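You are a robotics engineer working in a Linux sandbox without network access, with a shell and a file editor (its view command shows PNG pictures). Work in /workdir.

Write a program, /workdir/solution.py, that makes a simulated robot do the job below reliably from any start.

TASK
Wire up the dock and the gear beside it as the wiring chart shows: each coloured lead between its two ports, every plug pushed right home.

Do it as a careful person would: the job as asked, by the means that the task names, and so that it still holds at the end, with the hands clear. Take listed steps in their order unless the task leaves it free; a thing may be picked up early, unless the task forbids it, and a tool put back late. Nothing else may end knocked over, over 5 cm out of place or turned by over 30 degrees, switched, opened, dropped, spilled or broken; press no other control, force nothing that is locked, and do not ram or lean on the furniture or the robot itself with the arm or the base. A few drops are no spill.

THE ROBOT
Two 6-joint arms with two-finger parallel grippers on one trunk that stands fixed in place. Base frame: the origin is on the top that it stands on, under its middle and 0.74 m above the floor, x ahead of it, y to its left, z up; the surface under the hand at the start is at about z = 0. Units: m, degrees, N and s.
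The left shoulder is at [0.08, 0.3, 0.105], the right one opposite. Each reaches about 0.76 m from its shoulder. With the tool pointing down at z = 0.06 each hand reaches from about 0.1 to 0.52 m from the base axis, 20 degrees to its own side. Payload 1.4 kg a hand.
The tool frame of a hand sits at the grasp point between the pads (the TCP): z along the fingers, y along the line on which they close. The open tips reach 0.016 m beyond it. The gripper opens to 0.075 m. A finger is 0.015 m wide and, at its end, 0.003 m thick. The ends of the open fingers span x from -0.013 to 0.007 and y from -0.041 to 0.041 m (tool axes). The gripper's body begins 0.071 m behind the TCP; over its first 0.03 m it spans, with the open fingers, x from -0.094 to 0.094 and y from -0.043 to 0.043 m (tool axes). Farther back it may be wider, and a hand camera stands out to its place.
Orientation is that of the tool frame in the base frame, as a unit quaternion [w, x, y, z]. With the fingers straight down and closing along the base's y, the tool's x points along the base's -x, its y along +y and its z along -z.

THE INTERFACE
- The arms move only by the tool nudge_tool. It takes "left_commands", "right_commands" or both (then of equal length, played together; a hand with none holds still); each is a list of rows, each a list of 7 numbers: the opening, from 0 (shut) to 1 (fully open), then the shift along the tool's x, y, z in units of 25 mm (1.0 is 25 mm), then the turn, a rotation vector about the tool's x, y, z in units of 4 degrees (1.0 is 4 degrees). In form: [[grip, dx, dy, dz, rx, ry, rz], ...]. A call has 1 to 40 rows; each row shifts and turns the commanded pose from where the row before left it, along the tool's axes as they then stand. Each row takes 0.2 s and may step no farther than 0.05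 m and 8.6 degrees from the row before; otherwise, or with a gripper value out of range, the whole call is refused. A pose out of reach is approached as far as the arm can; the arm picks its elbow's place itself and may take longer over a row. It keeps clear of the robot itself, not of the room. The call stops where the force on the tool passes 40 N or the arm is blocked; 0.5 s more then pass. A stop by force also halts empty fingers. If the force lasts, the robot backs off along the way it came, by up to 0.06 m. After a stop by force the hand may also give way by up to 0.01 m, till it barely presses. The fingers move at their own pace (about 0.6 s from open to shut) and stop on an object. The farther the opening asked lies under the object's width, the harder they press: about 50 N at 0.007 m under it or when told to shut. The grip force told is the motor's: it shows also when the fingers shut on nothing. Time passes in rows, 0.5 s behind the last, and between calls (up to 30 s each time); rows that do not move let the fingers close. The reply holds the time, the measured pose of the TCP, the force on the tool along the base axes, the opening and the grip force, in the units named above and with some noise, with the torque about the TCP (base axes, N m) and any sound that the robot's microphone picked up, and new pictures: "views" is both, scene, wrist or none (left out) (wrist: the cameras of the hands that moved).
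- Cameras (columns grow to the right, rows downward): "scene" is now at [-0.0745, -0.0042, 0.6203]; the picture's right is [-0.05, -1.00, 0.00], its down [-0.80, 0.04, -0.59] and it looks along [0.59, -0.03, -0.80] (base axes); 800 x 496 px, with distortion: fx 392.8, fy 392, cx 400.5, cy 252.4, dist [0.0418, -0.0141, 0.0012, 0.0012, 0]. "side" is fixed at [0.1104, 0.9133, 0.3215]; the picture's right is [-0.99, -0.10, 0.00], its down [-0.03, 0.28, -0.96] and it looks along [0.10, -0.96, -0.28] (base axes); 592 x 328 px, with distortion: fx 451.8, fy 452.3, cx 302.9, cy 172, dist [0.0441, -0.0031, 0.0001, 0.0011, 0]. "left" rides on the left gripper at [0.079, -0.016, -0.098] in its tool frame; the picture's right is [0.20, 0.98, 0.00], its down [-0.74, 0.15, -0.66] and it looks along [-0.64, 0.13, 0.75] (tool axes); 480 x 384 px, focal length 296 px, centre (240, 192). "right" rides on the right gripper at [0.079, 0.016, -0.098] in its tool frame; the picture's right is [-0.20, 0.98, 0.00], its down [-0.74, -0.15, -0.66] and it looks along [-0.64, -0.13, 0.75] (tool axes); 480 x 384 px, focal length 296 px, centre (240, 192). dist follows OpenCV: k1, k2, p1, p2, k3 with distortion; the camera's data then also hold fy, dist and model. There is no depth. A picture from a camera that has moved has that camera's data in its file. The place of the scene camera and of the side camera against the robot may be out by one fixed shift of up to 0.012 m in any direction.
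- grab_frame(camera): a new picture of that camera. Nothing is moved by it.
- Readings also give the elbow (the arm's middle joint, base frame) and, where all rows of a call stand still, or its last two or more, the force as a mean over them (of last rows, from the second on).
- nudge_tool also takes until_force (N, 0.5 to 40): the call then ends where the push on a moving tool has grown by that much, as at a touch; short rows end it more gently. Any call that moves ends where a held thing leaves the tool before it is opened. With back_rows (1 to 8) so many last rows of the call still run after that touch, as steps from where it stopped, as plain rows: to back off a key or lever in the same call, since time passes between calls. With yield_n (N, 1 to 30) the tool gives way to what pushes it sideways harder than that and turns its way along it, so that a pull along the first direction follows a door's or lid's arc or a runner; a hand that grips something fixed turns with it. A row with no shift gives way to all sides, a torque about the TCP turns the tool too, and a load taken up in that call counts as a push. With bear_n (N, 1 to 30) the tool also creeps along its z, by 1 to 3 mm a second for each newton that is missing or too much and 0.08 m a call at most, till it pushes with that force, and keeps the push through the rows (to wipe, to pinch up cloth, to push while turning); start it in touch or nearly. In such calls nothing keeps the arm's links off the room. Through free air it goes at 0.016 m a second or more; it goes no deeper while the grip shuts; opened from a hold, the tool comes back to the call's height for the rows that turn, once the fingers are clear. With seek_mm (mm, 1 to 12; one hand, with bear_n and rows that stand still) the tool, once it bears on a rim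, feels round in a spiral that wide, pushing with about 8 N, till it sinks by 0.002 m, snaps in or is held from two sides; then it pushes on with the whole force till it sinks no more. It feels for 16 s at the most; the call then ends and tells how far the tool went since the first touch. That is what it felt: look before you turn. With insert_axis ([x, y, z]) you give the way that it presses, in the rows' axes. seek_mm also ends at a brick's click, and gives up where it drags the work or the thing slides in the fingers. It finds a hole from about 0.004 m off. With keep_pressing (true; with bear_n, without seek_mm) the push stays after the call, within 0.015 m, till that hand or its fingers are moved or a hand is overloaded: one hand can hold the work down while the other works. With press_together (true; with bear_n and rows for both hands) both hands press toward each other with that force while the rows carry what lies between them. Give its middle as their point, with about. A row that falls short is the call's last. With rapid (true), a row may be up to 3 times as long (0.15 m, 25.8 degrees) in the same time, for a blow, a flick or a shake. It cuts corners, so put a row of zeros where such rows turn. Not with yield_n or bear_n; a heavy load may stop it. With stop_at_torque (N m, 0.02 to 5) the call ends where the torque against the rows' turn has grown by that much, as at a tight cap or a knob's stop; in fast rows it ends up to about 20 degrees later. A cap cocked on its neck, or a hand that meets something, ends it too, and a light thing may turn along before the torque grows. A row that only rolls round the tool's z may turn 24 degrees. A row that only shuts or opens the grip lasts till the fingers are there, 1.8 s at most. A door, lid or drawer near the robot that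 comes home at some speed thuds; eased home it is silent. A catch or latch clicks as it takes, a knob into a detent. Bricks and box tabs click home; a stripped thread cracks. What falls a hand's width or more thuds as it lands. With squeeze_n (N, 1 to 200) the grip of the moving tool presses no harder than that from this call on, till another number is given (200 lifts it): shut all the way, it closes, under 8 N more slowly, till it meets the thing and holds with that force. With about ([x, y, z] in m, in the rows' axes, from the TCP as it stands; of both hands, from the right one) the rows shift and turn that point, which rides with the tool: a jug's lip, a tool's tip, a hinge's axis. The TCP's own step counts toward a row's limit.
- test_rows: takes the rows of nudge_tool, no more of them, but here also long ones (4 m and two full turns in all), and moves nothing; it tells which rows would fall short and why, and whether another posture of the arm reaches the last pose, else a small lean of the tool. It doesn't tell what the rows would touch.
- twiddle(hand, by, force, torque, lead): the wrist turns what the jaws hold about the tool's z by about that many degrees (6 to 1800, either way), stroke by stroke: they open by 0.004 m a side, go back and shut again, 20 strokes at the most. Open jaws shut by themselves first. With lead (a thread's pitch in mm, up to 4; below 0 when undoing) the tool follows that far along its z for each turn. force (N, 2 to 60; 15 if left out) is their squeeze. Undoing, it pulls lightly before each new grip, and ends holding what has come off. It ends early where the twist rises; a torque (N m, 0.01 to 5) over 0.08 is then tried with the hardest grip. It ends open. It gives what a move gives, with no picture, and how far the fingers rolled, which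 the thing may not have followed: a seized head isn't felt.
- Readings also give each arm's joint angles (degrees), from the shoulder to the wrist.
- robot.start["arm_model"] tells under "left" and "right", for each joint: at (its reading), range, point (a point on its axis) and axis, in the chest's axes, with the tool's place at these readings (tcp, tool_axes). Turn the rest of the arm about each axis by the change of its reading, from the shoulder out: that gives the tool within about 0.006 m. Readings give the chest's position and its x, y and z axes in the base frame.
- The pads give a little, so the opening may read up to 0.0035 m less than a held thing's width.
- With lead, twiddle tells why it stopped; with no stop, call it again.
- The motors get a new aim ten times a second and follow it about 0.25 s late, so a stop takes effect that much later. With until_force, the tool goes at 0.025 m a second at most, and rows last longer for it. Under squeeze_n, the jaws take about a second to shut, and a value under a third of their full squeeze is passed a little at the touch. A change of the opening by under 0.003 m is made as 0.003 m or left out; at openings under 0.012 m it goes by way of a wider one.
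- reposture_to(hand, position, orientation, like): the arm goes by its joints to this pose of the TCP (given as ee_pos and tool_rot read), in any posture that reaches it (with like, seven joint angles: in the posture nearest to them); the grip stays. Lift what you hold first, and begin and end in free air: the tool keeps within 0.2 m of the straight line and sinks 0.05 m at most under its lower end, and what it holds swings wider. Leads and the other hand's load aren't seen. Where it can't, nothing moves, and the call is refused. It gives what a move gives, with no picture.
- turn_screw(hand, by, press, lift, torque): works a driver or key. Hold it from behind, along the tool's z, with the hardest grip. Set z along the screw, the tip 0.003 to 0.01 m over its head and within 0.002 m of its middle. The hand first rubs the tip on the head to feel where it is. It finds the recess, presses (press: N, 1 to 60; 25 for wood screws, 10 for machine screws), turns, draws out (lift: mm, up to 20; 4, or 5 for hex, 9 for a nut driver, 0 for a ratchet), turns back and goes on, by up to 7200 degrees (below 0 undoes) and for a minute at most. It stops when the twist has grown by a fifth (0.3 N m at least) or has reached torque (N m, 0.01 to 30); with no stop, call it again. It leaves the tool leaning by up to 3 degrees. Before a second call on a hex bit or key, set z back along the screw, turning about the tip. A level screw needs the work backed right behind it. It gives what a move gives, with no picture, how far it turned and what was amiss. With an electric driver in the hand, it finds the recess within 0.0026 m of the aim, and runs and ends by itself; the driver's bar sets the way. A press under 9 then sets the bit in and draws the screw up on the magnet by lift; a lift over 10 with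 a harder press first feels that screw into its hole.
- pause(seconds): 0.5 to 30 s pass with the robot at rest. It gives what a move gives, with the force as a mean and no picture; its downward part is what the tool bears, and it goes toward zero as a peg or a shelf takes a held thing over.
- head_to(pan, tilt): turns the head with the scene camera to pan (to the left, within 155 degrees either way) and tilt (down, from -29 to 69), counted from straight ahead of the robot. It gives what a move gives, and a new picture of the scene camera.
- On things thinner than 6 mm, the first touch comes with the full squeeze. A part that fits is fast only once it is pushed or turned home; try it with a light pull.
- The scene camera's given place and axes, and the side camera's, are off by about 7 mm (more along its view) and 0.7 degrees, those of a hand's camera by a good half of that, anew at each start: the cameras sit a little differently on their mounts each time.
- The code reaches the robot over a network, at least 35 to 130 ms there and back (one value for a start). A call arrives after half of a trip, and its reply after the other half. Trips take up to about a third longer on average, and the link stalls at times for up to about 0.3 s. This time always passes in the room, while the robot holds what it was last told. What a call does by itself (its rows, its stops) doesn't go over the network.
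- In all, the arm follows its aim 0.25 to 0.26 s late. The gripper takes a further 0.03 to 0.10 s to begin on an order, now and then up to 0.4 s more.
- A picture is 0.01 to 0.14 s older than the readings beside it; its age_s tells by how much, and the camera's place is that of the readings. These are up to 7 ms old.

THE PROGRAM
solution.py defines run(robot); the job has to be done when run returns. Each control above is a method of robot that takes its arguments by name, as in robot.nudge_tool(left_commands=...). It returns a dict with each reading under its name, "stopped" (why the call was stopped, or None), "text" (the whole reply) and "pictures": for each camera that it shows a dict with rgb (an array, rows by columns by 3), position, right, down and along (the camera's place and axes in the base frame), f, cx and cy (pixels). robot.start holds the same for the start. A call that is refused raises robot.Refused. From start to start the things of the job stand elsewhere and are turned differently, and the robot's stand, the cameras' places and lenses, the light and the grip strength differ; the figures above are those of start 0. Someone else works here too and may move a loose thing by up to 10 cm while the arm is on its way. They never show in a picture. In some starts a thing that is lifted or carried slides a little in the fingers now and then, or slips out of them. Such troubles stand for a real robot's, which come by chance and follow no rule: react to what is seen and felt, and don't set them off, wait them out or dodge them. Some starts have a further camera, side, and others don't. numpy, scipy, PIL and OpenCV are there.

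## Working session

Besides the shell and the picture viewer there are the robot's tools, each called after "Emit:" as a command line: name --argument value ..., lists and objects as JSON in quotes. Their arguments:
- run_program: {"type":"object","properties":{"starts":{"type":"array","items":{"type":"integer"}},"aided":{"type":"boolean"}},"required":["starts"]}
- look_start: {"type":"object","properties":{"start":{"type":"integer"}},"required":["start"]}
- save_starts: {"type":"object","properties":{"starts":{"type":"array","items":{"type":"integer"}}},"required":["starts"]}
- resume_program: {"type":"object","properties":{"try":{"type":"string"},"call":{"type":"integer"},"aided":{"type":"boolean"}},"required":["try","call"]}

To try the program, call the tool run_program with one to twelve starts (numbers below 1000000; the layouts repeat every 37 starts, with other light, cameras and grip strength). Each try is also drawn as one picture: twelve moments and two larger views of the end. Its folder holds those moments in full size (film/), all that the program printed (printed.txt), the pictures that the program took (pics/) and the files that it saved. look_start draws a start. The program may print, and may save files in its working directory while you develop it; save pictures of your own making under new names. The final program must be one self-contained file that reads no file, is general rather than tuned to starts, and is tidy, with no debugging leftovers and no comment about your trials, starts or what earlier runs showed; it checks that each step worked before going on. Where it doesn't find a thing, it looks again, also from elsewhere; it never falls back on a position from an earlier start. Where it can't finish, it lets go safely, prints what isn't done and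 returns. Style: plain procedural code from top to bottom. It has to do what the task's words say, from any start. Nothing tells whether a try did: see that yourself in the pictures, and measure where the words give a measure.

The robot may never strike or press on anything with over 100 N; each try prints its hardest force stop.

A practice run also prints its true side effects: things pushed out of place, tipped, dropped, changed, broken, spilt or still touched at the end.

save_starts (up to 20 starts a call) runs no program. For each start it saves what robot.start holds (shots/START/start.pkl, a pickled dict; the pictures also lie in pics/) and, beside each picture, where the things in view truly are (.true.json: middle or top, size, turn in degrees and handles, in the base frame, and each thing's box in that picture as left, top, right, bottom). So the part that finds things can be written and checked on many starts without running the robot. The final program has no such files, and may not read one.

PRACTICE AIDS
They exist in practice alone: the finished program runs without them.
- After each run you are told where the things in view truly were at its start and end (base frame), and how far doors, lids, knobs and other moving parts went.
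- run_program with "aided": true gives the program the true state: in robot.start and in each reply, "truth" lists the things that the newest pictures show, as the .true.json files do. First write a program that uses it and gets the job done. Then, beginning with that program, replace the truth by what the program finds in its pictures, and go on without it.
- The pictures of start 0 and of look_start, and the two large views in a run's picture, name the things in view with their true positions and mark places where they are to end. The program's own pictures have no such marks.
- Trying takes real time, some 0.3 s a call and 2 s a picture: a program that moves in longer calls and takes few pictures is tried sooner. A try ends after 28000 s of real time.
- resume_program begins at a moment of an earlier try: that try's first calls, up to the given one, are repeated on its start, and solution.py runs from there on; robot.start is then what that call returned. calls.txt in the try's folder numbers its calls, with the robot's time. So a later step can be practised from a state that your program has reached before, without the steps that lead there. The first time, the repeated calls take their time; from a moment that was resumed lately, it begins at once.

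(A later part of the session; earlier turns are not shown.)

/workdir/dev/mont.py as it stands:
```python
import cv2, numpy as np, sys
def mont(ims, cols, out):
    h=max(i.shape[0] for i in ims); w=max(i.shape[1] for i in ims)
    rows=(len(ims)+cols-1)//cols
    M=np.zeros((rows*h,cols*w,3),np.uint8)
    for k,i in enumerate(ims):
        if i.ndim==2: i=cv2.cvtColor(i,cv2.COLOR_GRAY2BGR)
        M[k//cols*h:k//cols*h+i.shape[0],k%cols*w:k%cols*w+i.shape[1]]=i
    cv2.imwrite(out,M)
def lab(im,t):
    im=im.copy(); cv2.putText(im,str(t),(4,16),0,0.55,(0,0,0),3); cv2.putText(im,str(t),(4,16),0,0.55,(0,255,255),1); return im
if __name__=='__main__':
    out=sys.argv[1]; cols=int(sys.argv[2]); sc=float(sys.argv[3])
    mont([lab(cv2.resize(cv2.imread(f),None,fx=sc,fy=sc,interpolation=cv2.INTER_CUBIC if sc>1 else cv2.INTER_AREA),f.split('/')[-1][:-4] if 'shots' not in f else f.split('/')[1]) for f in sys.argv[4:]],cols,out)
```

```bash
cd /workdir; cat src/d_scene.py src/e_cal.py src/f_room.py src/g_finger.py src/h_plug.py
```

```text
def sample(image, pixels):
    u, v = np.int32(np.clip(pixels + .5, 0, [image.shape[1] - 1, image.shape[0] - 1])).T
    return image[v, u]


def find_row(pic):
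    """Where the row of devices stands in the base frame (x, y, heading), and how well the scene picture agrees."""
    points, expected = [], []
    for left, right, height, depth, shade in DEVICES.values():
        for y in np.linspace(right + .007, left - .007, int((left - right) / .014) + 1):
            points += [(0, y, .01), (0, y, height - .01), (.012, y, height), (depth - .02, y, height), (-.01, y, 0), (-.025, y, 0)]
            expected += [(0, shade)] * 4 + [(100, 90)] * 2
        for y in (left + .014, right - .014):
            points += [(0, y, 0), (.012, y, 0)]
            expected += [(70, 70)] * 2
    points, expected, C = np.array(points), np.array(expected) - np.mean(expected, 0), camera_read(pic)
    rgb = pic['rgb'].astype(np.float32)
    best, sharp = np.array([.5, .08, 0]), np.dstack([np.clip(300 * (1 - rgb[..., 2] / (rgb[..., 0] + 15)) - 50, 0, 100), rgb[..., 2]])
    for blur, steps, counts in ((3, (.012, .014, .04), (13, 32, 8)), (1.5, (.004, .004, .012), (5, 5, 5)), (1, (.0015, .0015, .004), (4, 4, 4))):
        features = cv2.GaussianBlur(sharp, (0, 0), blur)
        xs, ys, turns = (b + s * np.arange(-n, n + 1) for b, s, n in zip(best, steps, counts))
        places, top = np.array([(x, y, 0) for x in xs for y in ys]), -1
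        for turn in turns:
            seen = sample(features, project(pic, C, places[:, None] + points @ rot([0, 0, turn]).T)).reshape(len(places), -1, 2)
            seen = seen - seen.mean(1, keepdims=True)
            score = ((seen * expected).sum(1) / (np.linalg.norm(seen, axis=1) + 1) / np.linalg.norm(expected, axis=0)).mean(1)
            if score.max() > top:
                top, best = score.max(), np.r_[places[score.argmax(), :2], turn]
    return best, top


# ---------------------------------------------------------------- calibration of the hands
# Each hand has these errors: its base (6), its joints (6), its gripper's place (3) and its camera's mount (6).

CAL_SPREAD = np.r_[.02, .02, .004, .01, .012, .04, .02, .02, .02, .04, .04, .05, [.003] * 6, [.007] * 3]


def use_calibration(hand, cal):
    told, W = S['told'][hand], moved(S['base'], cal[:6])
    S['cal'][hand], S['mount'][hand] = cal, S['told mount'][hand] @ moved(np.eye(4), cal[15:])
    S['arm'][hand] = dict(at=told['at'] - cal[6:12], range=told['range'], axes=told['axes'] @ W[:3, :3].T,
                          points=apply(W, told['points']), tool=W @ told['tool'] @ frame(cal[12:15]))


def camera(hand):
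    return tool_at(hand, S['q'][hand]) @ S['mount'][hand]


def point_slopes(hand, q, place):
    """The pose of a frame that rides on the tool, and how it changes with the errors."""
    T, axes, points = forward(S['arm'][hand], q)
    P, J = T @ place, np.zeros((6, len(CAL_SPREAD)))
    J[:3, :3], J[:3, 12:15] = np.eye(3), T[:3, :3]
    J[:, 3:6] = jacobian(np.eye(3), np.tile(S['base'][:3, 3] + S['cal'][hand][:3], (3, 1)), P[:3, 3])
    J[:, 6:12] = jacobian(axes, points, P[:3, 3])
    return P, J


def calibrate(hand):
    """Fits the hand's errors to all its sightings of the fronts and of its fingertips, and to its touches of the desk."""
    for _ in range(3):
        cal, terms = S['cal'][hand], []
        for q, seen, info in S['fixes'][hand]:
            C, J = point_slopes(hand, q, S['mount'][hand])
            J[:3, 15:18] = J[3:, 18:] = C[:3, :3]
            miss = gap(C, seen)
            terms.append((J, miss, info / max(1, miss @ info @ miss / 20)))
        for q, tip, height in S['touches'][hand]:
            P, J = point_slopes(hand, q, frame(tip))
            terms.append((J[2:3], [height - P[2, 3]], np.eye(1) / .0004 ** 2))
        if hand in S['tips']:
            pic, tips, seen = S['tips'][hand]
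            shown = np.array([project(pic, S['mount'][hand] @ moved(np.eye(4), d), tips).ravel() for d in np.eye(7, 6) * 1e-5])
            terms.append((np.c_[np.zeros((4, 15)), (shown[:6] - shown[6]).T / 1e-5], seen.ravel() - shown[6], np.eye(4) / .4 ** 2))
        H = np.diag(CAL_SPREAD ** -2.) + sum(J.T @ info @ J for J, _, info in terms)
        g = -cal / CAL_SPREAD ** 2 + sum(J.T @ info @ miss for J, miss, info in terms)
        use_calibration(hand, cal + np.linalg.solve(H, g))


def sight_row(hand, reach=.006, spread=(.002, .01), fewest=3):
    """Finds the fronts in the hand's newest picture, and adds that sighting to the calibration."""
    fix = locate_camera(S['pic'][hand], camera(hand), reach, spread, fewest)
    if fix:
        slack = np.diag(np.repeat([.0007, .004], 3) ** 2)
        S['fixes'][hand].append((S['q'][hand], fix['C'], np.linalg.inv(np.linalg.inv(fix['info'] + 1e-3 * np.eye(6)) + slack)))
        calibrate(hand)
    return fix


# ---------------------------------------------------------------- keeping clear of things

WALL_Y = -.65
BOXES = np.array([[0, right, -1, depth, left, height] for left, right, height, depth, _ in DEVICES.values()] + [
    [.05, -.36, -1, .09, -.23, .17],  # the router's aerials
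    [.09, -.29, -1, 1, .19, .25], [.15, -.29, -1, 1, .19, .6],  # the chart on its stand
    [.24, -2, -1, 1, 2, 2], [-2, -2, -1, 2, WALL_Y, 2]])
FINGER = np.array([  # three cross-sections of a finger from its tip up, in tool axes, y from its pad outward
    [[6.7, 0, 16], [6.7, 2.9, 16], [-5.5, 0, 16], [-5.5, 2.5, 16]],
    [[6.7, .9, -11], [6.7, 7.8, -11], [-28.6, .9, -10], [-28.6, 4, -10]],
    [[6.7, 3.3, -51], [6.7, 24.3, -51], [-82, 3.3, -41.5], [-82, 15, -41.5]]]) / 1000
FINGER_POINTS = np.r_[np.linspace(FINGER[0], FINGER[1], 5).reshape(-1, 3), np.linspace(FINGER[1], FINGER[2], 8)[1:].reshape(-1, 3),
                      [[-.094, 0, -.043], [-.094, .02, -.043], [-.094, .02, -.06], [-.045, .033, -.052], [.007, .033, -.052]]]
PALM = np.array([[x, y, -.073, .012] for x in (-.082, -.043, -.004) for y in (-.036, 0, .036)] + [[-.043, 0, z, .038] for z in (-.105, -.14, -.175)])


def arm_balls(hand, q, width):
    """Points on the fingers, then balls that cover a held plug, the rest of the hand and the arm down to its shoulder."""
    T, axes, points = forward(S['arm'][hand], q)
    lens, fingers = S['mount'][hand], FINGER_POINTS + [0, width / 2, 0]
    cube = lens[:3, 3] - .012 * lens[:3, 2]
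    rise = np.cross(points[3] - points[2], axes[2]) * .23
    load = apply(S['load'][hand], [[.008, 0, 0], [-.006, 0, 0]]) if hand in S['load'] else np.zeros((2, 3))
    centres = np.r_[apply(T, np.r_[fingers, fingers * [1, -1, 1], load, [cube, cube * [.5, .5, 1] - [0, 0, .008]], PALM[:, :3]]),
                    [points[4] + .028 * axes[4], points[3]], np.linspace(points[3], points[2] + rise, 5)[1:], np.linspace(points[2], points[1], 4)]
    return centres, np.r_[np.zeros(2 * len(fingers)), [.007 * (hand in S['load'])] * 2, .014, .008, PALM[:, 3], [.055] * 2, [.06] * 8]


def fixed_balls():
    """Balls that cover the head's pole and both arms' feet."""
    centres = np.r_[np.linspace([0, 0, .03], [-.11, 0, .58], 9), [[.06, y, z] for y in (-.3, .3) for z in (.03, .1)]]
    return apply(S['base'], centres), np.r_[[.065] * 2, [.04] * 7, [.055] * 4]


def robot_balls(hand):
    """Balls that cover the other arm and the robot's fixed parts."""
    other = HANDS[hand == 'left']
    (centres, radii), (fixed, sizes) = arm_balls(other, S['q'][other], .075), fixed_balls()
    keep = (radii > 0) | (np.arange(len(radii)) % 5 == 0)
    return np.r_[centres[keep], fixed], np.r_[radii[keep] + .02, sizes]


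def clearance(hand, q, width, floor=0., others=None):
    """How far the arm is from the devices, the room, the plugs that are in, the rest of the robot, and the given floor."""
    centres, radii = arm_balls(hand, q, width)
    plugged = [[-.045, PORTS[n][3] - .009, -1, 0, PORTS[n][3] + .009, .038] for n in S['home']]
    boxes = np.r_[BOXES, np.reshape(plugged, (-1, 6))]
    out = np.maximum(boxes[:, :3] - centres[:, None], centres[:, None] - boxes[:, 3:])
    room = (np.linalg.norm(np.maximum(out, 0), axis=2) + np.minimum(out.max(2), 0)).min(1)
    room = np.minimum(room, np.minimum(centres[:, 2] - floor, centres[:, 0] - S['base'][0, 3] + .14))
    balls, sizes = robot_balls(hand) if others is None else others
    body = (cdist(centres[:-4], np.r_[balls, centres[-3:]]) - np.r_[sizes, radii[-3:] - .015]).min(1)
    return min((room - radii).min(), (body - radii[:-4])[:-2].min())


def way_clearance(hand, a, b, width, floor, least):
    """True if the arm keeps the least clearance on its way from the joints a to b."""
    others, count = robot_balls(hand), int(np.abs(b - a) @ [.5, .5, .4, .2, .2, .1] / .015) + 2
    shares = sorted(np.linspace(0, 1, count)[1:], key=lambda s: s * 4.7 % 1)
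    return all(clearance(hand, a + (b - a) * s, width, floor, others) > least for s in shares)


def hub(bearing, lean=-20):
    """Joints that hold the hand upright and high at this bearing from its shoulder; with more lean it is farther out."""
    return np.radians([-bearing, lean, 95 - .75 * lean, 80, 90, 0])


def find_way(hand, a, b, width):
    """Joint readings that lead from a to b with the fingers above the leads, or None."""
    floor = .012
    least = min(.012, clearance(hand, a, width, floor) - .002, clearance(hand, b, width, floor) - .002)

    def raised(q, back, up):
        return joints_for(hand, shifted(tool_at(hand, q), -back, 0, up), q, 0)

    def ways():
        yield [b]
        lifts = ((0, .03), (.04, .02), (.04, .06), (0, .1), (.08, .12))
        for lift in lifts:
            yield [raised((a + b) / 2, *lift), b]
            yield [raised(a, *lift), raised(b, *lift), b]
            yield [raised(a, *lift), raised((a + b) / 2, lift[0] * 2, lift[1] * 1.5), raised(b, *lift), b]
        for share in (.5, .2, .8, 0, 1):
            for lean in (0, -20, 15):
                middle = hub(-np.degrees(a[0] + (b[0] - a[0]) * share), lean)
                yield [middle, b]
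                for lift in lifts[1:4]:
                    yield [raised(a, *lift), middle, raised(b, *lift), b]
    for way in ways():
        if all(q is not None for q in way) and all(way_clearance(hand, p, q, width, floor, least) for p, q in zip([a] + way, way)):
            return way
    return None


# ---------------------------------------------------------------- the fingers in the hand's pictures

def finger_pieces(width):
    return [(FINGER[i:i + 2].reshape(-1, 3) + [0, width / 2, 0]) * [1, side, 1] for side in (1, -1) for i in (0, 1)]


def outline_mask(shape, outlines, corner=(0, 0)):
    """The share of each pixel that the convex hulls of these sets of picture points cover."""
    mask = np.zeros((shape[0] * 4, shape[1] * 4), np.uint8)
    for points in outlines:
        cv2.fillConvexPoly(mask, cv2.convexHull(np.int32(np.clip(points - corner + .5, -2000, 2000) * 64 - 8)), 255, cv2.LINE_8, 4)
    return cv2.resize(mask, shape[1::-1], interpolation=cv2.INTER_AREA).astype(np.float32) / 255


def find_fingertips(pic, C, width, reach=24):
    """For each finger: the place of its tip in tool axes, where the picture shows it, and the score of the match."""
    red, found = pic['rgb'][..., 0].astype(np.float32), []
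    outlines = [project(pic, C, piece) for piece in finger_pieces(width)]
    for side in (1, -1):
        tip = (FINGER[0, :2].mean(0) + [0, width / 2, 0]) * [1, side, 1]
        at = project(pic, C, tip)[0]
        u, v = np.int32(at) - [12, 6]
        patch = cv2.GaussianBlur(-outline_mask((26, 25), outlines, (u, v)), (0, 0), .7)
        score = cv2.matchTemplate(red[v - reach:v + 26 + reach, u - reach:u + 25 + reach], patch, cv2.TM_CCOEFF_NORMED)
        r, c = np.add(np.unravel_index(np.argmax(score[1:-1, 1:-1]), (2 * reach - 1,) * 2), 1)
        found.append((tip, at + [c + peak_offset(score[r, c - 1:c + 2]) - reach, r + peak_offset(score[r - 1:r + 2, c]) - reach], score[r, c]))
    return found


def sight_fingers(hand):
    """Adds the open fingertips in the hand's newest picture to the calibration; true once both are well known."""
    pic, sightings = S['pic'][hand], S['tip sightings'][hand]
    found = find_fingertips(pic, S['told mount'][hand], S['reply'][hand + '_width'])
    for earlier, (_, at, score) in zip(sightings, found):
        if score > .9:
            earlier.append((score, *at))
    if not all(sightings):
        return False
    best = [np.array(sorted(s)[-3:]) for s in sightings]
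    S['tips'][hand] = pic, [f[0] for f in found], np.array([np.median(b[b[:, 0] > b[-1, 0] - .03, 1:], 0) for b in best])
    return all(b[-1, 0] > .96 or len(b) == 3 and np.ptp(b[:, 1:], axis=0).max() < 1 for b in best)


# ---------------------------------------------------------------- plugs in pictures
# A plug's frame lies in the middle of its body's front: x toward the tip, y across its width.

PLUGS = {  # the body's length, width and height, and the length of the tip
    'audio': (.028, .012, .012, .014), 'usb': (.028, .018, .012, .009), 'lan': (.028, .016, .014, .013), 'dc': (.028, .013, .013, .010)}
COLOURS = ('green', 'blue', 'red', 'yellow', 'black', 'purple')
WOOD = np.array([171., 135, 82])
ROUNDING, RELIEF = .002, (.010, .0048, .003)
GLOBE = np.array([rot(v)[2] for v in np.random.default_rng(0).normal(size=(80, 3)) * 2])
RING = np.array([[0, np.cos(a), np.sin(a)] for a in np.arange(10) * np.pi / 5])


def plug_size(colour):
    return PLUGS[PORTS[S['wiring'][colour][0]][2]]


def colour_maps(pic):
    """For each lead's colour, how surely each pixel shows it, from 0 to 1. The desk's wood sets the white balance."""
    if 'maps' not in pic:
        rgb = pic['rgb'].astype(np.float32)
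        r, g, b = rgb[::4, ::4].reshape(-1, 3).T
        wood = (r > g) & (g > b) & (r - b > .3 * r) & (r - b < .68 * r) & (g > .6 * r) & (r > 70) & (r < 250)
        desk = np.median(np.c_[r, g, b][wood], 0) if wood.sum() > 200 else WOOD
        r, g, b = np.moveaxis(rgb * np.float32(np.clip(WOOD / desk * desk[1] / WOOD[1], .85, 1.2)), 2, 0)
        top = np.maximum(np.maximum(r, g), b) + 12
        tints = {'green': ((g - np.maximum(r, b)) / top, .14, .3), 'blue': (np.minimum(b - r, 3 * (g - r) + 10) / top - (b <= g), .16, .36),
                 'red': ((r - g - abs(g - b)) / top, .27, .45), 'yellow': ((np.minimum(r, g) - b) / top, .45, .24),
                 'purple': ((np.minimum(r, b) - g) / top, .1, .26)}
        maps = pic['maps'] = {colour: np.clip((tint - half) / span + .5, 0, 1) for colour, (tint, half, span) in tints.items()}
        warmth = 2 * r - b
        shade = np.percentile(warmth[::4, ::4].ravel()[wood], 12) if wood.sum() > 200 else 150
        around = cv2.morphologyEx(cv2.blur(warmth, (3, 3)), cv2.MORPH_CLOSE, np.ones((17, 17) if 'dist' in pic else (51, 51)))
        limit = .44 * shade + .22 * np.maximum(around, shade)
        maps['black'] = np.clip((1 - np.maximum(warmth, g) / limit) / .7 + .5, 0, 1) * (1 - np.max(list(maps.values()), 0))
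    return pic['maps']


def hull_distance(points, pixels):
    """Distance of each pixel from the convex hull of the points, below zero inside."""
    P = points[cv2.convexHull(np.float32(points), returnPoints=False).ravel()]
    edge = np.roll(P, -1, 0) - P
    length = np.hypot(*edge.T) + 1e-9
    ex, ey = edge.T / length
    dx, dy = pixels[:, :1] - P[:, 0], pixels[:, 1:] - P[:, 1]
    out, along = (dx * ey - dy * ex).max(1), dx * ex + dy * ey
    return np.where(out > 0, np.sqrt(((dx * ey - dy * ex) ** 2 + (along - np.clip(along, 0, length)) ** 2).min(1)), out)


def plug_distances(pic, C, P, size, pixels):
    """Distance of each pixel from the plug's body and from its strain relief, and the pixels to a metre there."""
    length, width, height = size[:3]
    scale = pic['f'] / max((apply(P, [-length / 2, 0, 0]) - C[:3, 3]) @ C[:3, 2], .03)
    core = CORNERS * (np.array([length, width, height]) / 2 - ROUNDING) - [length / 2, 0, 0]
    cone = np.r_[RING * RELIEF[1] - [length, 0, 0], RING * RELIEF[2] - [length + RELIEF[0], 0, 0]]
    seen = project(pic, C, apply(P, np.r_[core, cone]))
    return hull_distance(seen[:8], pixels) - ROUNDING * scale, hull_distance(seen[8:], pixels), scale


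def fit_plug(pic, C, colour, P0, spread, hidden=None, size=None, bands=(.005, .002), first=None):
    """Fits the plug's outline to the picture, from P0 and with the given spread of its six freedoms along its own axes."""
    size = size or plug_size(colour)
    shown, free = colour_maps(pic)[colour], np.flatnonzero(spread)
    x = np.zeros(len(free)) if first is None else np.array(first)[free]

    def pose(x):
        return P0 @ moved(np.eye(4), np.eye(6)[:, free] @ x)
    for band in bands:
        P = pose(x)
        box = project(pic, C, apply(P, CORNERS * [.028, .016, .014] - [.018, 0, 0]))
        (u0, v0), (u1, v1) = np.int32(np.clip([box.min(0), box.max(0)], 0, np.array(shown.shape[::-1]) - 1))
        stride = 2 if (u1 - u0) * (v1 - v0) * band > 15 else 1
        pixels = np.mgrid[u0:u1 + 1:stride, v0:v1 + 1:stride].reshape(2, -1).T
        body, relief, scale = plug_distances(pic, C, P, size, pixels)
        cord = project(pic, C, apply(P, np.r_[RING * .004 - [size[0] + RELIEF[0], 0, 0], RING * .008 - [size[0] + .026, 0, 0]]))
        near = abs(np.minimum(body, relief)) < band * scale + 1
        use = near & (hull_distance(cord, pixels) > 0)
        if hidden is not None:
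            use &= ~hidden[pixels[:, 1], pixels[:, 0]]
        if use.sum() < 20:
            return None
        pixels, seen, soft = pixels[use], shown[pixels[use, 1], pixels[use, 0]], max(.6, band * scale / 8)

        def misses(x):
            body, relief, _ = plug_distances(pic, C, pose(x), size, pixels)
            return np.r_[(.5 - .5 * np.tanh((np.minimum(body, relief) + .4) / soft / 2) - seen) * stride, x / np.array(spread)[free]]
        fit = least_squares(misses, x, x_scale=np.array([.001] * 3 + [.03] * 3)[free], xtol=1e-3, ftol=1e-3, max_nfev=12)
        x = fit.x
    return dict(P=pose(x), x=np.eye(6)[:, free] @ x, miss=np.abs(fit.fun[:len(seen)]).mean() / stride, share=use.sum() / near.sum(), cost=fit.cost)


def finger_mask(hand, near_only=False):
    """The pixels of the hand's newest picture that its fingers cover."""
    pic, C = S['pic'][hand], S['mount'][hand]
    pieces = [p for p in finger_pieces(S['reply'][hand + '_width']) if not near_only or p[:, 1].sum() * C[1, 3] > 0]
    mask = outline_mask(pic['rgb'].shape, [project(pic, C, p) for p in pieces]) > .2
    mask[255:] = True
    return cv2.dilate(np.uint8(mask), np.ones((3, 3))) > 0
```

```bash
cd /workdir; cat src/i_move.py src/j_find.py src/k_ready.py src/x_dbg.py mk
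```

```text
# ---------------------------------------------------------------- moving
# S['q'] holds the joints as they read, S['aim'] the joints as they were last commanded.

STIFFNESS = np.array([250., 400., 300., 13., 9., 9.])  # N m per radian
GIVE = .0001  # how far the arm bends, unseen by its motors, in m per N
OPEN = .075


def note(reply):
    S['reply'] = reply
    S['pic'].update(reply['pictures'])
    S['heard'] += [line for line in reply['text'].split('\n') if line.startswith('heard')]
    for hand in HANDS:
        S['q'][hand] = joints_read(reply, hand)
    return reply


def tool(hand):
    return tool_at(hand, S['q'][hand])


def opening(hand):
    return S['reply'][hand + '_width']


def force(hand):
    return S['base'][:3, :3] @ S['reply'][hand + '_contact_force']


def row_between(A, B, grip):
    d = inv(A) @ B
    return [float(v) for v in (grip, *d[:3, 3] / .025, *np.degrees(turn_of(d[:3, :3])) / 4)]


def follow(hand, joints, width=None, step=.04, hold=0, look=False, **options):
    """Moves through these joint readings, evenly in the joints from one to the next; true if nothing stopped it."""
    grip = S['grip'][hand] = S['grip'][hand] if width is None else min(1., width / OPEN)
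    q, rows = S['aim'][hand], []
    for goal in joints:
        count, excess = 0, 2
        while excess > 1:
            count = int(count * excess) + 1
            poses = [forward(S['told'][hand], q + (goal - q) * s)[0] for s in np.linspace(0, 1, count + 1)]
            part = [row_between(A, B, grip) for A, B in zip(poses, poses[1:])]
            excess = max(max(np.linalg.norm(r[1:4]) * .025 / step, np.linalg.norm(r[4:]) * 4 / 8) for r in part)
        rows, q = rows + part, goal
    rows += [[float(grip), 0, 0, 0, 0, 0, 0]] * max(hold, 2 * look)
    S['aim'][hand] = q
    while rows:
        part, rows = rows[:40], rows[40:]
        reply = note(S['robot'].nudge_tool(**{hand + '_commands': part}, views='wrist' if look and not rows else 'none', **options))
        if reply['stopped'] or 'out of reach' in reply['text']:
            S['aim'][hand] = S['q'][hand]
            return False
    return True


def line_joints(hand, A, B, q):
    """Joint readings along the straight way from A to B, or None if a part of it is out of reach."""
    d, joints = gap(A, B), []
    count = int(max(np.linalg.norm(d[:3]) / .035, np.linalg.norm(d[3:]) / .13)) + 1
    for s in np.linspace(0, 1, count + 1)[1:]:
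        q = joints_for(hand, moved(A, d * s), q, 0)
        if q is None:
            return None
        joints.append(q)
    return joints


def slide(hand, T, **options):
    """Moves the tool straight to T."""
    joints = line_joints(hand, tool_at(hand, S['aim'][hand]), T, S['aim'][hand])
    return joints is not None and follow(hand, joints, **options)


def creep(hand, T, **options):
    """A short step to T that carries on the last move, and allows for the lag of the joints after that."""
    q = joints_for(hand, T, S['q'][hand], 0)
    return q is not None and follow(hand, [q + np.clip(S['aim'][hand] - S['q'][hand], -.02, .02)], **options)


def travel(hand, q, width=None, **options):
    """Goes to the joints q on a way that is clear."""
    way = None if q is None else find_way(hand, S['aim'][hand], q, max(opening(hand), width or 0))
    return way is not None and follow(hand, way, width, **options)


def anchor(hand):
    """Repeats the commanded pose as an absolute order, so that it is known exactly."""
    T = forward(S['told'][hand], S['aim'][hand])[0]
    v = turn_of(T[:3, :3])
    angle = np.linalg.norm(v)
    try:
        note(S['robot'].reposture_to(hand=hand, position=T[:3, 3].tolist(), like=np.degrees(np.insert(S['aim'][hand], 2, 0)).tolist(),
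                                     orientation=np.r_[np.cos(angle / 2), v / angle * np.sin(angle / 2)].tolist()))
    except S['robot'].Refused:
        pass


def begin(robot):
    start = robot.start
    S.update(robot=robot, base=np.eye(4), home={}, load={}, heard=[], arm={}, cal={}, mount={}, tips={}, pic={}, q={}, grip=dict.fromkeys(HANDS, 1.))
    S['told'] = {hand: load_arm(start, hand) for hand in HANDS}
    S['told mount'] = {hand: inv(pose_read(start, hand)) @ camera_read(start['pictures'][hand]) for hand in HANDS}
    S['fixes'], S['touches'] = ({hand: [] for hand in HANDS} for _ in range(2))
    S['tip sightings'] = {hand: ([], []) for hand in HANDS}
    note(start)
    S['aim'] = dict(S['q'])


def place_row(row):
    S['base'] = inv(frame([row[0], row[1], 0], rot([0, 0, row[2]])))
    for hand in HANDS:
        use_calibration(hand, np.zeros(len(CAL_SPREAD)))


# ---------------------------------------------------------------- finding the loose plugs

def solid_mask(pic, C, hands):
    """The pixels that show the devices, the plugs that are in, the wall, the robot's pole and feet, or these arms."""
    plugged = [[-.04, PORTS[n][3] - .009, .022, 0, PORTS[n][3] + .009, .038] for n in S['home']]
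    mask, outlines = np.zeros(pic['rgb'].shape[:2], np.uint8), []
    for box in np.r_[BOXES[:8].clip([-1, -1, 0] * 2), np.reshape(plugged, (-1, 6))]:
        for share in np.arange(4) / 4:
            low, size = box[:3], box[3:] - box[:3]
            corners = low + ((CORNERS + 1) / [2, 8, 2] + [0, share, 0]) * np.minimum(size, [.15, 1, 1])
            if ((corners - C[:3, 3]) @ C[:3, 2]).min() > .01:
                outlines.append(project(pic, C, corners))
    balls = [(c, r - .008) for c, r in zip(*fixed_balls())]
    for hand in hands:
        balls += [(c, max(r - .01, .012)) for c, r in zip(*arm_balls(hand, S['q'][hand], opening(hand)))]
    for side in (-.3, .3):
        plate = apply(S['base'], CORNERS * [.045, .11, 0] + [.06, side, 0])
        if ((plate - C[:3, 3]) @ C[:3, 2]).min() > .01:
            outlines.append(project(pic, C, plate))
    for centre, radius in balls:
        if (centre - C[:3, 3]) @ C[:3, 2] > radius + .02:
            outlines.append(project(pic, C, centre + radius * GLOBE))
    for points in outlines:
        cv2.fillConvexPoly(mask, cv2.convexHull(np.int32(np.clip(points, -4000, 4000))), 1)
    return mask > 0


def make_view(pic, C, hidden, low, high, cell):
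    """A picture with its camera's pose, and for each cell of a map of the desk from low to high the pixel that shows it."""
    xs, ys = np.arange(low[0], high[0], cell), np.arange(low[1], high[1], cell)
    points = np.dstack([*np.meshgrid(xs, ys, indexing='ij'), np.full((len(xs), len(ys)), .006)])
    pixels = np.float32(project(pic, C, points).reshape(len(xs), len(ys), 2))
    pixels[((points - C[:3, 3]) @ C[:3, 2] < .03) | (points[..., 1] < WALL_Y)] = -9
    desk = (points[..., 0] < .005) | (points[..., 1] > DEVICES['speaker'][0]) | (points[..., 1] < DEVICES['power unit'][1])
    return dict(pic=pic, C=C, hidden=hidden, low=np.array(low), cell=cell, pixels=pixels,
                seen=cv2.remap(np.float32(~hidden), pixels, None, cv2.INTER_NEAREST) * desk)


def desk_map(view, colour):
    return cv2.remap(colour_maps(view['pic'])[colour], view['pixels'], None, cv2.INTER_LINEAR)


def plug_template(size, angle, smear, cell, half):
    """Weights that reward the colour on a plug that lies at this angle, and punish it around the plug."""
    length, width, height = size[:3]
    ends = np.array([[1, 1], [1, -1], [-1, 1], [-1, -1]])

    def drawn(*parts):
        mask = np.zeros((2 * half + 1,) * 2, np.uint8)
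        for points, high in parts:
            points = np.array(points) @ about(2, angle)[:2, :2].T
            points = np.r_[points + smear * high / 2, points - smear * high / 2][:, ::-1] / cell + half
            cv2.fillConvexPoly(mask, cv2.convexHull(np.int32(points * 16)), 1, cv2.LINE_8, 4)
        return mask
    rear = -length / 2
    body = drawn((ends * [length / 2 - .002, width / 2 - .002], height * .8))
    relief = drawn(([[rear, .003], [rear, -.003], [rear - .01, .0012], [rear - .01, -.0012]], .004)) & ~body
    ring = drawn((ends * [length / 2 + .008, width / 2 + .005], height)) & ~drawn(
        (ends * [length / 2 + .001, width / 2 + .0005], height), (ends * [.01, .005] + [rear - .008, 0], .008))
    front = drawn((ends * [.004, .004] + [length / 2 + .006, 0], 0)) & ring
    return np.float32(.75 * body / body.sum() + .25 * relief / max(relief.sum(), 1) - .8 * ring / ring.sum() - .2 * front / max(front.sum(), 1))


def lying(place, angle, size):
    """The pose of a plug that lies on the desk with the middle of its body at this place."""
    return frame([place[0], place[1], size[2] / 2], about(2, angle)) @ frame([size[0] / 2, 0, 0])


def middle(P):
    return apply(P, [-.014, 0, 0])


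def trace_cord(view, colour, P, steps=12):
    """Points along the cord from the plug on, 8 mm apart, and how clearly a thin line of its colour shows at each."""
    shown, at, angle, points, marks = colour_maps(view['pic'])[colour], apply(P, [-.038, 0, 0])[:2], np.radians(heading(-P[:, 0])), [], []
    for _ in range(steps):
        angles = angle + np.radians(np.arange(-40, 41, 5))
        ways = np.c_[np.cos(angles), np.sin(angles)]
        spots = at + ways[:, None, None] * np.array([.004, .008, .012, .016])[:, None, None] + (ways @ [[0, 1], [-1, 0]])[:, None, None] * np.c_[[0, -.007, .007]]
        pixels = project(view['pic'], view['C'], np.insert(spots, 2, .003, axis=3))
        seen = cv2.remap(shown, np.float32(pixels)[None], None, cv2.INTER_LINEAR).reshape(len(angles), 4, 3).mean(1)
        ridge = seen[:, 0] - .5 * seen[:, 1:].mean(1) - .5 * seen[:, 1:].max(1)
        best = np.argmax(ridge - .25 * (angles - angle) ** 2)
        at, angle = at + .008 * ways[best], angles[best]
        points.append(at)
        marks.append(ridge[best])
    return np.array(points), np.array(marks)


def find_plugs(view, colour, most=8):
    """The plugs of this colour that lie in the view, the surest first."""
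    size, cell, C = plug_size(colour), view['cell'], view['C']
    half, reach = round(.036 / cell), round(.008 / cell)
    shown = np.pad(desk_map(view, colour), half + reach)
    blobs, found = cv2.GaussianBlur(shown, (0, 0), .004 / cell), []
    blobs = (blobs - np.maximum(0, 2 * cv2.GaussianBlur(shown, (0, 0), .014 / cell) - .7))[half + reach:-half - reach, half + reach:-half - reach]
    blobs *= view['seen']
    for _ in range(most):
        _, peak, _, (j, i) = cv2.minMaxLoc(blobs)
        if peak < .35:
            break
        cv2.circle(blobs, (j, i), round(.014 / cell), 0, -1)
        place = view['low'] + np.array([i, j]) * cell
        smear, best = (place - C[:2, 3]) / (C[2, 3] - .006), (-1,)
        for angle in range(0, 360, 15):
            scores = cv2.matchTemplate(shown[i:i + 2 * (half + reach) + 1, j:j + 2 * (half + reach) + 1], plug_template(size, angle, smear, cell, half), cv2.TM_CCORR)
            _, score, _, at = cv2.minMaxLoc(scores)
            best = max(best, (score, angle, at))
        if best[0] > .35:
            P = lying(place + (np.array(best[2][::-1]) - reach) * cell, best[1], size)
            fit = fit_plug(view['pic'], C, colour, P, (.005, .005, 0, 0, 0, .2), view['hidden'])
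            if fit:
                cord, marks = trace_cord(view, colour, fit['P'])
                sure = best[0] - 1.5 * fit['miss'] + .4 * min(marks[:6].mean(), .6) - .5 * max(0, .9 - fit['share'])
                found.append(dict(colour=colour, P=fit['P'], sure=sure, cord=cord, marks=marks, view=view))
    found = sorted([plug for plug in found if plug['sure'] > .35], key=lambda plug: -plug['sure'])
    return [plug for n, plug in enumerate(found) if all(np.linalg.norm(middle(plug['P']) - middle(other['P'])) > .014 for other in found[:n])]


def covered(view, points, colours):
    """How surely each of these places shows a lead of one of the colours."""
    pixels = project(view['pic'], view['C'], points)
    return np.max([sample(colour_maps(view['pic'])[colour], pixels) for colour in colours], 0) * ~sample(view['hidden'], pixels)


def clutter(plug, side=.009):
    """The area, in square millimetres, of cords and other plugs that lie on the plug or where the fingers come down beside it."""
    view, P, size = plug['view'], plug['P'], plug_size(plug['colour'])
    local = np.mgrid[-.032:size[3]:.001, -size[1] / 2 - side:size[1] / 2 + side:.001, 0:1].reshape(3, -1).T
    beside = abs(local[:, 1]) > size[1] / 2
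    local[:, 2] = np.where(beside, .003 - size[2] / 2, size[2] / 2)
    points = apply(P, local[~beside | (local[:, 0] < -.004)])
    body, relief, scale = plug_distances(view['pic'], view['C'], P, size, project(view['pic'], view['C'], points))
    outside = np.minimum(body, relief) > .002 * scale + 1
    others = covered(view, points, [colour for colour in COLOURS if colour not in (plug['colour'], 'black')])
    alike = covered(view, points, [plug['colour'], 'black']) * outside * (abs((points - P[:3, 3]) @ P[:3, 1]) > size[1] / 2)
    return int((np.maximum(others, alike) > .65).sum())


def read_chart(pic, C):
    """The two ports of each colour, from the twelve wires that leave the chart's drawing of the devices; None if they aren't all seen."""
    ys = np.arange(.18, -.28, -.001)
    for z in sorted(np.arange(.175, .235, .003), key=lambda z: abs(z - .2)):
        pixels = project(pic, C, np.c_[np.full(len(ys), .19 + .3 * (z - .1)), ys, np.full(len(ys), z)])
        shown = np.array([sample(colour_maps(pic)[colour], pixels) for colour in COLOURS])
        labels = np.where(shown.max(0) > .6, shown.argmax(0), -1)
        runs = np.split(labels, np.flatnonzero(np.diff(labels)) + 1)
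        wires = [COLOURS[run[0]] for run in runs[1:-1] if run[0] >= 0 and 3 <= len(run) <= 16]
        wiring = {colour: [n for n, wire in enumerate(wires) if wire == colour] for colour in COLOURS}
        if all(len(ports) == 2 for ports in wiring.values()) and all(PORTS[a][2] == PORTS[b][2] for a, b in wiring.values()):
            return wiring
    return None


# ---------------------------------------------------------------- getting ready: the row, the chart and the hands' errors

def park(hand, variant=0):
    """Folds the arm and swings it out of the scene camera's view as far as the room lets it."""
    side = 1 if hand == 'left' else -1
    for bearing in ((105, 85, 65, 45, 25, 10, 0), (-30, -15, 0), (40, 20, 0))[variant % 3]:
        q = hub(side * bearing)
        if np.abs(q - S['aim'][hand]).max() < .02 or clearance(hand, q, OPEN) > .02 and travel(hand, q, OPEN):
            return True
    return False


def look_round(pan, tilt):
    """A picture from the scene camera, and that camera's pose."""
    pic = note(S['robot'].head_to(pan=float(pan), tilt=float(tilt)))['pictures']['scene']
    return pic, S['base'] @ camera_read(pic)


def row_bearing():
    return heading(apply(inv(S['base']), [0, -.05, 0]))


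def locate_row():
    best, score = find_row(S['pic']['scene'])
    for pan, tilt in ((0, 50), (-20, 50), (20, 50), (0, 42)):
        if score > .52:
            break
        best, score = max((best, score), find_row(look_round(pan, tilt)[0]), key=lambda found: found[1])
    place_row(best)
    return score > .4


def learn_wiring():
    for variant, (turn, tilt) in enumerate(((0, 40), (8, 32), (-8, 45), (0, 25), (15, 40), (-15, 35))):
        for hand in HANDS:
            park(hand, 2 * (variant // 3))
        S['wiring'] = read_chart(*look_round(row_bearing() + turn, tilt))
        if S['wiring']:
            return True
    return False


def survey_row(hand):
    """Calibrates the hand from views of the fronts and of its own fingertips."""
    shoulder = S['arm'][hand]['points'][0, 1]
    centre = np.clip(shoulder + (-.05 if hand == 'left' else .05), -.33, .17)
    views = ((-.17, 0, .08, 0, 20), (-.11, .1, .07, 0, 25), (-.11, 0, .07, 30, 28), (-.07, -.05, .055, 0, 40), (-.11, -.1, .07, -25, 25),
             (-.11, -.1, .07, 50, 25), (-.13, .05, .07, -15, 25), (-.12, -.2, .07, 10, 25), (-.12, .15, .07, -10, 25), (-.09, .03, .06, 10, 33))
    known = False
    for x, y, z, yaw, tilt in views:
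        q = joints_for(hand, frame([x, centre + y, z], tool_rot(yaw, tilt)))
        if q is not None and clearance(hand, q, OPEN) > .025 and travel(hand, q, OPEN, look=True):
            known = sight_fingers(hand)
            sight_row(hand, .025, (.012, .06), 5)
        if known and len(S['fixes'][hand]) >= 5:
            break
    return len(S['fixes'][hand]) >= 2


def bare_spots(view, radius):
    """The places of the view's map with nothing but desk within this radius."""
    taken = np.max([desk_map(view, colour) for colour in COLOURS], 0) > .4
    room = cv2.distanceTransform(np.uint8(np.pad(~taken & (view['seen'] > 0), 1)), cv2.DIST_L2, 3)[1:-1, 1:-1] * view['cell']
    return view['low'] + np.argwhere(room > radius) * view['cell']


def touch_desk(hand, view, near):
    """Sets the shut fingertips down on a bare spot near this place, to learn the height of the desk."""
    spots, shoulder = bare_spots(view, .028), S['arm'][hand]['points'][0, :2]
    for spot in spots[np.argsort(np.linalg.norm(spots - near, axis=1))[:3000:150]]:
        T = frame([*spot, .016], tool_rot(heading(spot - shoulder), 0))
        q = joints_for(hand, shifted(T, dz=.025))
        if q is not None and clearance(hand, q, .004) > .015 and travel(hand, q, .004):
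            break
    else:
        return
    slide(hand, shifted(T, dz=.01), hold=3)
    free, pressed = force(hand)[2], []
    for height in np.arange(.008, -.016, -.002):
        if not slide(hand, shifted(T, dz=height), hold=3):
            break
        pressed.append((force(hand)[2] - free, S['q'][hand]))
        if pressed[-1][0] > 11:
            S['touches'][hand].append((S['q'][hand], [0, 0, .016], -pressed[-1][0] * GIVE))
            break
    slide(hand, shifted(T, dz=.04))
    calibrate(hand)


def get_ready():
    if not locate_row():
        return 'the row of devices was not found'
    for hand in HANDS:
        anchor(hand)
    if not learn_wiring():
        return 'the wiring chart could not be read'
    view = desk_view(0)
    for hand in HANDS:
        if not survey_row(hand):
            return f'the {hand} hand does not see the ports'
        shoulder = S['arm'][hand]['points'][0, 1]
        for y in (.08, -.14):
            touch_desk(hand, view, (-.2, np.clip(shoulder + y * (1 if hand == 'left' else -1), -.45, .42)))
        park(hand)
    return None


def desk_view(variant):
    """The desk as the scene camera sees it with the arms out of the way."""
    park('left', variant)
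    park('right', variant + variant // 3)
    pic, C = look_round(.6 * row_bearing() + (0, 15, -15, 0)[variant % 4], 60 - 4 * (variant % 2))
    return make_view(pic, C, solid_mask(pic, C, HANDS), (S['base'][0, 3] + .04, WALL_Y), (.1, .65), .002)


import pickle, glob, time, sys
np.set_printoptions(precision=4, suppress=True, linewidth=170)
LOG = []
OUT = open('dbg.txt', 'w')
def say(*a): print(len(LOG) - 1 + S.get('call0', 0), *a, file=OUT, flush=True)
def slim(o):
    if isinstance(o, dict): return {k: slim(v) for k, v in o.items() if k not in ('rgb', 'maps', 'view', 'robot', 'reply', 'pic')}
    if isinstance(o, (list, tuple)): return type(o)(slim(v) for v in o)
    return o
_note = note
def note(reply):
    r = dict(reply); r['pictures'] = slim(reply['pictures'])
    r['state'] = pickle.dumps(slim({k: v for k, v in S.items() if k not in ('told', 'fixes')})); r['nfix'] = {h: len(f) for h, f in S['fixes'].items()}; r['aim'] = dict(S.get('aim', {})); LOG.append(r)
    for l in reply['text'].split('\n'):
        k = l.split(':')[0]
        if not (k.startswith(('left_', 'right_', 'chest', 'head', 'time', 'picture')) or 'joints allow' in k or 'so far' in k): say('   >>', l[:300])
    return _note(reply)
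def show(h, tag=''):
    T = tool(h); r = S['reply']; R = T[:3, :3]
    say(tag, 'p', (T[:3, 3] * 1000).round(1), 'tilt %.1f roll %.1f yaw %.1f' % tuple(np.degrees([np.arcsin(-R[2, 0]), np.arcsin(R[2, 1]), np.arctan2(-R[0, 1], R[1, 1])])), 'F', r[h + '_contact_force'], 'w', r[h + '_width'], r[h + '_gripper_force'])
def done():
    pickle.dump(dict(log=LOG, S=slim(S)), open('log.pkl', 'wb'))
def restore(robot, run):
    D = pickle.load(open(glob.glob(f'/workdir/runs/{run:03d}_*')[0] + '/log.pkl', 'rb'))
    i = min(range(len(D['log'])), key=lambda i: abs(D['log'][i]['time'] - robot.start['time'])); r = D['log'][i]
    S.update(D['S']); S.update(pickle.loads(r['state'])); S.update(robot=robot, pic={}); S['call0'] = i + S.get('call0', 0)
    S['fixes'] = {h: f[:r['nfix'][h]] for h, f in S['fixes'].items()}
    note(robot.start)
def desc(P):
    R = P[:3, :3]; return '%s yaw %.1f pitch %.1f roll %.1f' % ((P[:3, 3] * 1000).round(1), heading(R[:, 0]), np.degrees(np.arcsin(R[2, 0])), np.degrees(np.arcsin(R[2, 1])))
def tr(name='plug'):
    return [(t['centre'], t.get('yaw'), t.get('tilt')) for t in S['reply'].get('truth', []) if name in t['name']]
#!/bin/bash
cd /workdir/src; cat [a-w]_*.py x_dbg.py $1 > ../solution.py
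```

```bash
cd /workdir; cat dev/rl.py dev/reach.py; cat runs/019_start35/calls.txt | cut -c1-200; ls runs/019_start35/pics; ls runs/019_start35
```

```text
import glob,pickle,cv2,numpy as np,sys,os
sys.path.insert(0,'/workdir/dev')
from mont import *
def rundir(n): return sorted(glob.glob(f'/workdir/runs/{int(n):03d}_*'))[0]
def loadrun(n):
    d=rundir(n); D=pickle.load(open(d+'/log.pkl','rb')); log=D['log']
    for cam in ('left','right','scene','side'):
        fs=sorted(glob.glob(f'{d}/pics/*_{cam}.png'),key=lambda f:int(os.path.basename(f).split('_')[0])); rs=[r for r in log if cam in r['pictures']]
        for r,f in zip(rs[::-1],fs[::-1]): r['pictures'][cam]['file']=f
    return log,D['S']
def pic(r,cam=None):
    cam=cam or [c for c in r['pictures']][0]
    p=dict(r['pictures'][cam]); p['rgb']=cv2.imread(p['file'])[...,::-1].copy(); return p
def up(p): return np.ascontiguousarray(p['rgb'][...,::-1] if 'dist' in p else p['rgb'][::-1,::-1,::-1])
def lib():
    return ''.join(open(f).read() for f in sorted(glob.glob('/workdir/src/[a-w]_*.py')))
if __name__=='__main__':
    # run cols scale [crop=x0,y0,x1,y1] idx...
    log,_=loadrun(sys.argv[1]); cols=int(sys.argv[2]); sc=float(sys.argv[3]); a=sys.argv[4:]; crop=None
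    if a[0].startswith('crop='): crop=list(map(int,a[0][5:].split(','))); a=a[1:]
    idx=[]
    for t in a: idx+=list(range(int(t.split('-')[0]),int(t.split('-')[-1])+1))
    ims=[]
    for i in idx:
        if i>=len(log): continue
        for c in log[i]['pictures']:
            im=up(pic(log[i],c))
            if crop and c in('left','right'): im=im[crop[1]:crop[3],crop[0]:crop[2]]
            ims.append(lab(cv2.resize(im,None,fx=sc,fy=sc,interpolation=cv2.INTER_CUBIC if sc>1 else cv2.INTER_AREA),f'{i} {c[0]}'))
    mont(ims,cols,'/workdir/v/a.png'); print(len(ims))
import sys; sys.path.insert(0,'dev')
from rl import *
exec(lib())
np.set_printoptions(precision=3, suppress=True, linewidth=170)
rows=pickle.load(open('dev/rows.pkl','rb'))
class R: pass
WIRING={'green':[0,2],'blue':[1,3],'red':[4,7],'yellow':[5,8],'black':[6,10],'purple':[9,11]}; LEADS=COLOURS
def setup(s):
    r=R(); r.start=pickle.load(open(f'shots/{s}/start.pkl','rb')); begin(r); S['wiring']=WIRING; row=rows[s]; row=row[0] if len(row)==2 else row; place_row(row); return row
if __name__=='__main__':
  import time
  for s in (0,1,5,12):
    row=setup(s); print(s,row)
    for h in HANDS:
        o=HANDS[h=='left']; S['q'][o]=hub(90 if o=='left' else -90)
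        line=''
        for n,p in enumerate(PORTS):
            for tilt in (40,47):
                q=joints_for(h,frame([-.025 if n else -.033,p[3],.0405],tool_rot(0,tilt))); q2=joints_for(h,frame([-.07,p[3],.045],tool_rot(0,tilt)))
                line+=' --' if q is None or q2 is None else ' %2d'%(clearance(h,q,.014)*1000)
            line+=' |'
        print(h[0],line)
  t=time.time(); [clearance('left',S['q']['left'],.03) for _ in range(100)]; print(time.time()-t)
1 2.5 s reposture_to
2 3.3 s reposture_to
3 7.3 s nudge_tool
4 8.9 s nudge_tool
5 10.3 s head_to
6 11.5 s head_to
7 12.8 s head_to
8 15.3 s nudge_tool
9 16.3 s nudge_tool
10 17.6 s head_to
11 18.9 s head_to
12 20.4 s head_to
13 22.9 s nudge_tool
14 24.4 s nudge_tool
15 25.8 s head_to
000_left.json
000_left.png
000_right.json
000_right.png
000_scene.json
000_scene.png
000_side.json
000_side.png
006_scene.json
006_scene.png
007_scene.json
007_scene.png
008_scene.json
008_scene.png
011_scene.json
011_scene.png
012_scene.json
012_scene.png
013_scene.json
013_scene.png
016_scene.json
016_scene.png
calls.txt
dbg.txt
film
film.png
log.pkl
pics
printed.txt
solution.py
```

```bash
cd /workdir; cat dev/mont.py; rm -f v/a.png; python3 -c "
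import sys; sys.path.insert(0,'dev')
from mont import *
import cv2
ims=[lab(cv2.imread(f'runs/019_start35/pics/{n:03d}_scene.png'),str(n)) for n in (6,8,11,16)]
mont(ims,2,'v/a.png')"
```

```text
import cv2, numpy as np, sys
def mont(ims, cols, out):
    h=max(i.shape[0] for i in ims); w=max(i.shape[1] for i in ims)
    rows=(len(ims)+cols-1)//cols
    M=np.zeros((rows*h,cols*w,3),np.uint8)
    for k,i in enumerate(ims):
        if i.ndim==2: i=cv2.cvtColor(i,cv2.COLOR_GRAY2BGR)
        M[k//cols*h:k//cols*h+i.shape[0],k%cols*w:k%cols*w+i.shape[1]]=i
    cv2.imwrite(out,M)
def lab(im,t):
    im=im.copy(); cv2.putText(im,str(t),(4,16),0,0.55,(0,0,0),3); cv2.putText(im,str(t),(4,16),0,0.55,(0,255,255),1); return im
if __name__=='__main__':
    out=sys.argv[1]; cols=int(sys.argv[2]); sc=float(sys.argv[3])
    mont([lab(cv2.resize(cv2.imread(f),None,fx=sc,fy=sc,interpolation=cv2.INTER_CUBIC if sc>1 else cv2.INTER_AREA),f.split('/')[-1][:-4] if 'shots' not in f else f.split('/')[1]) for f in sys.argv[4:]],cols,out)
```

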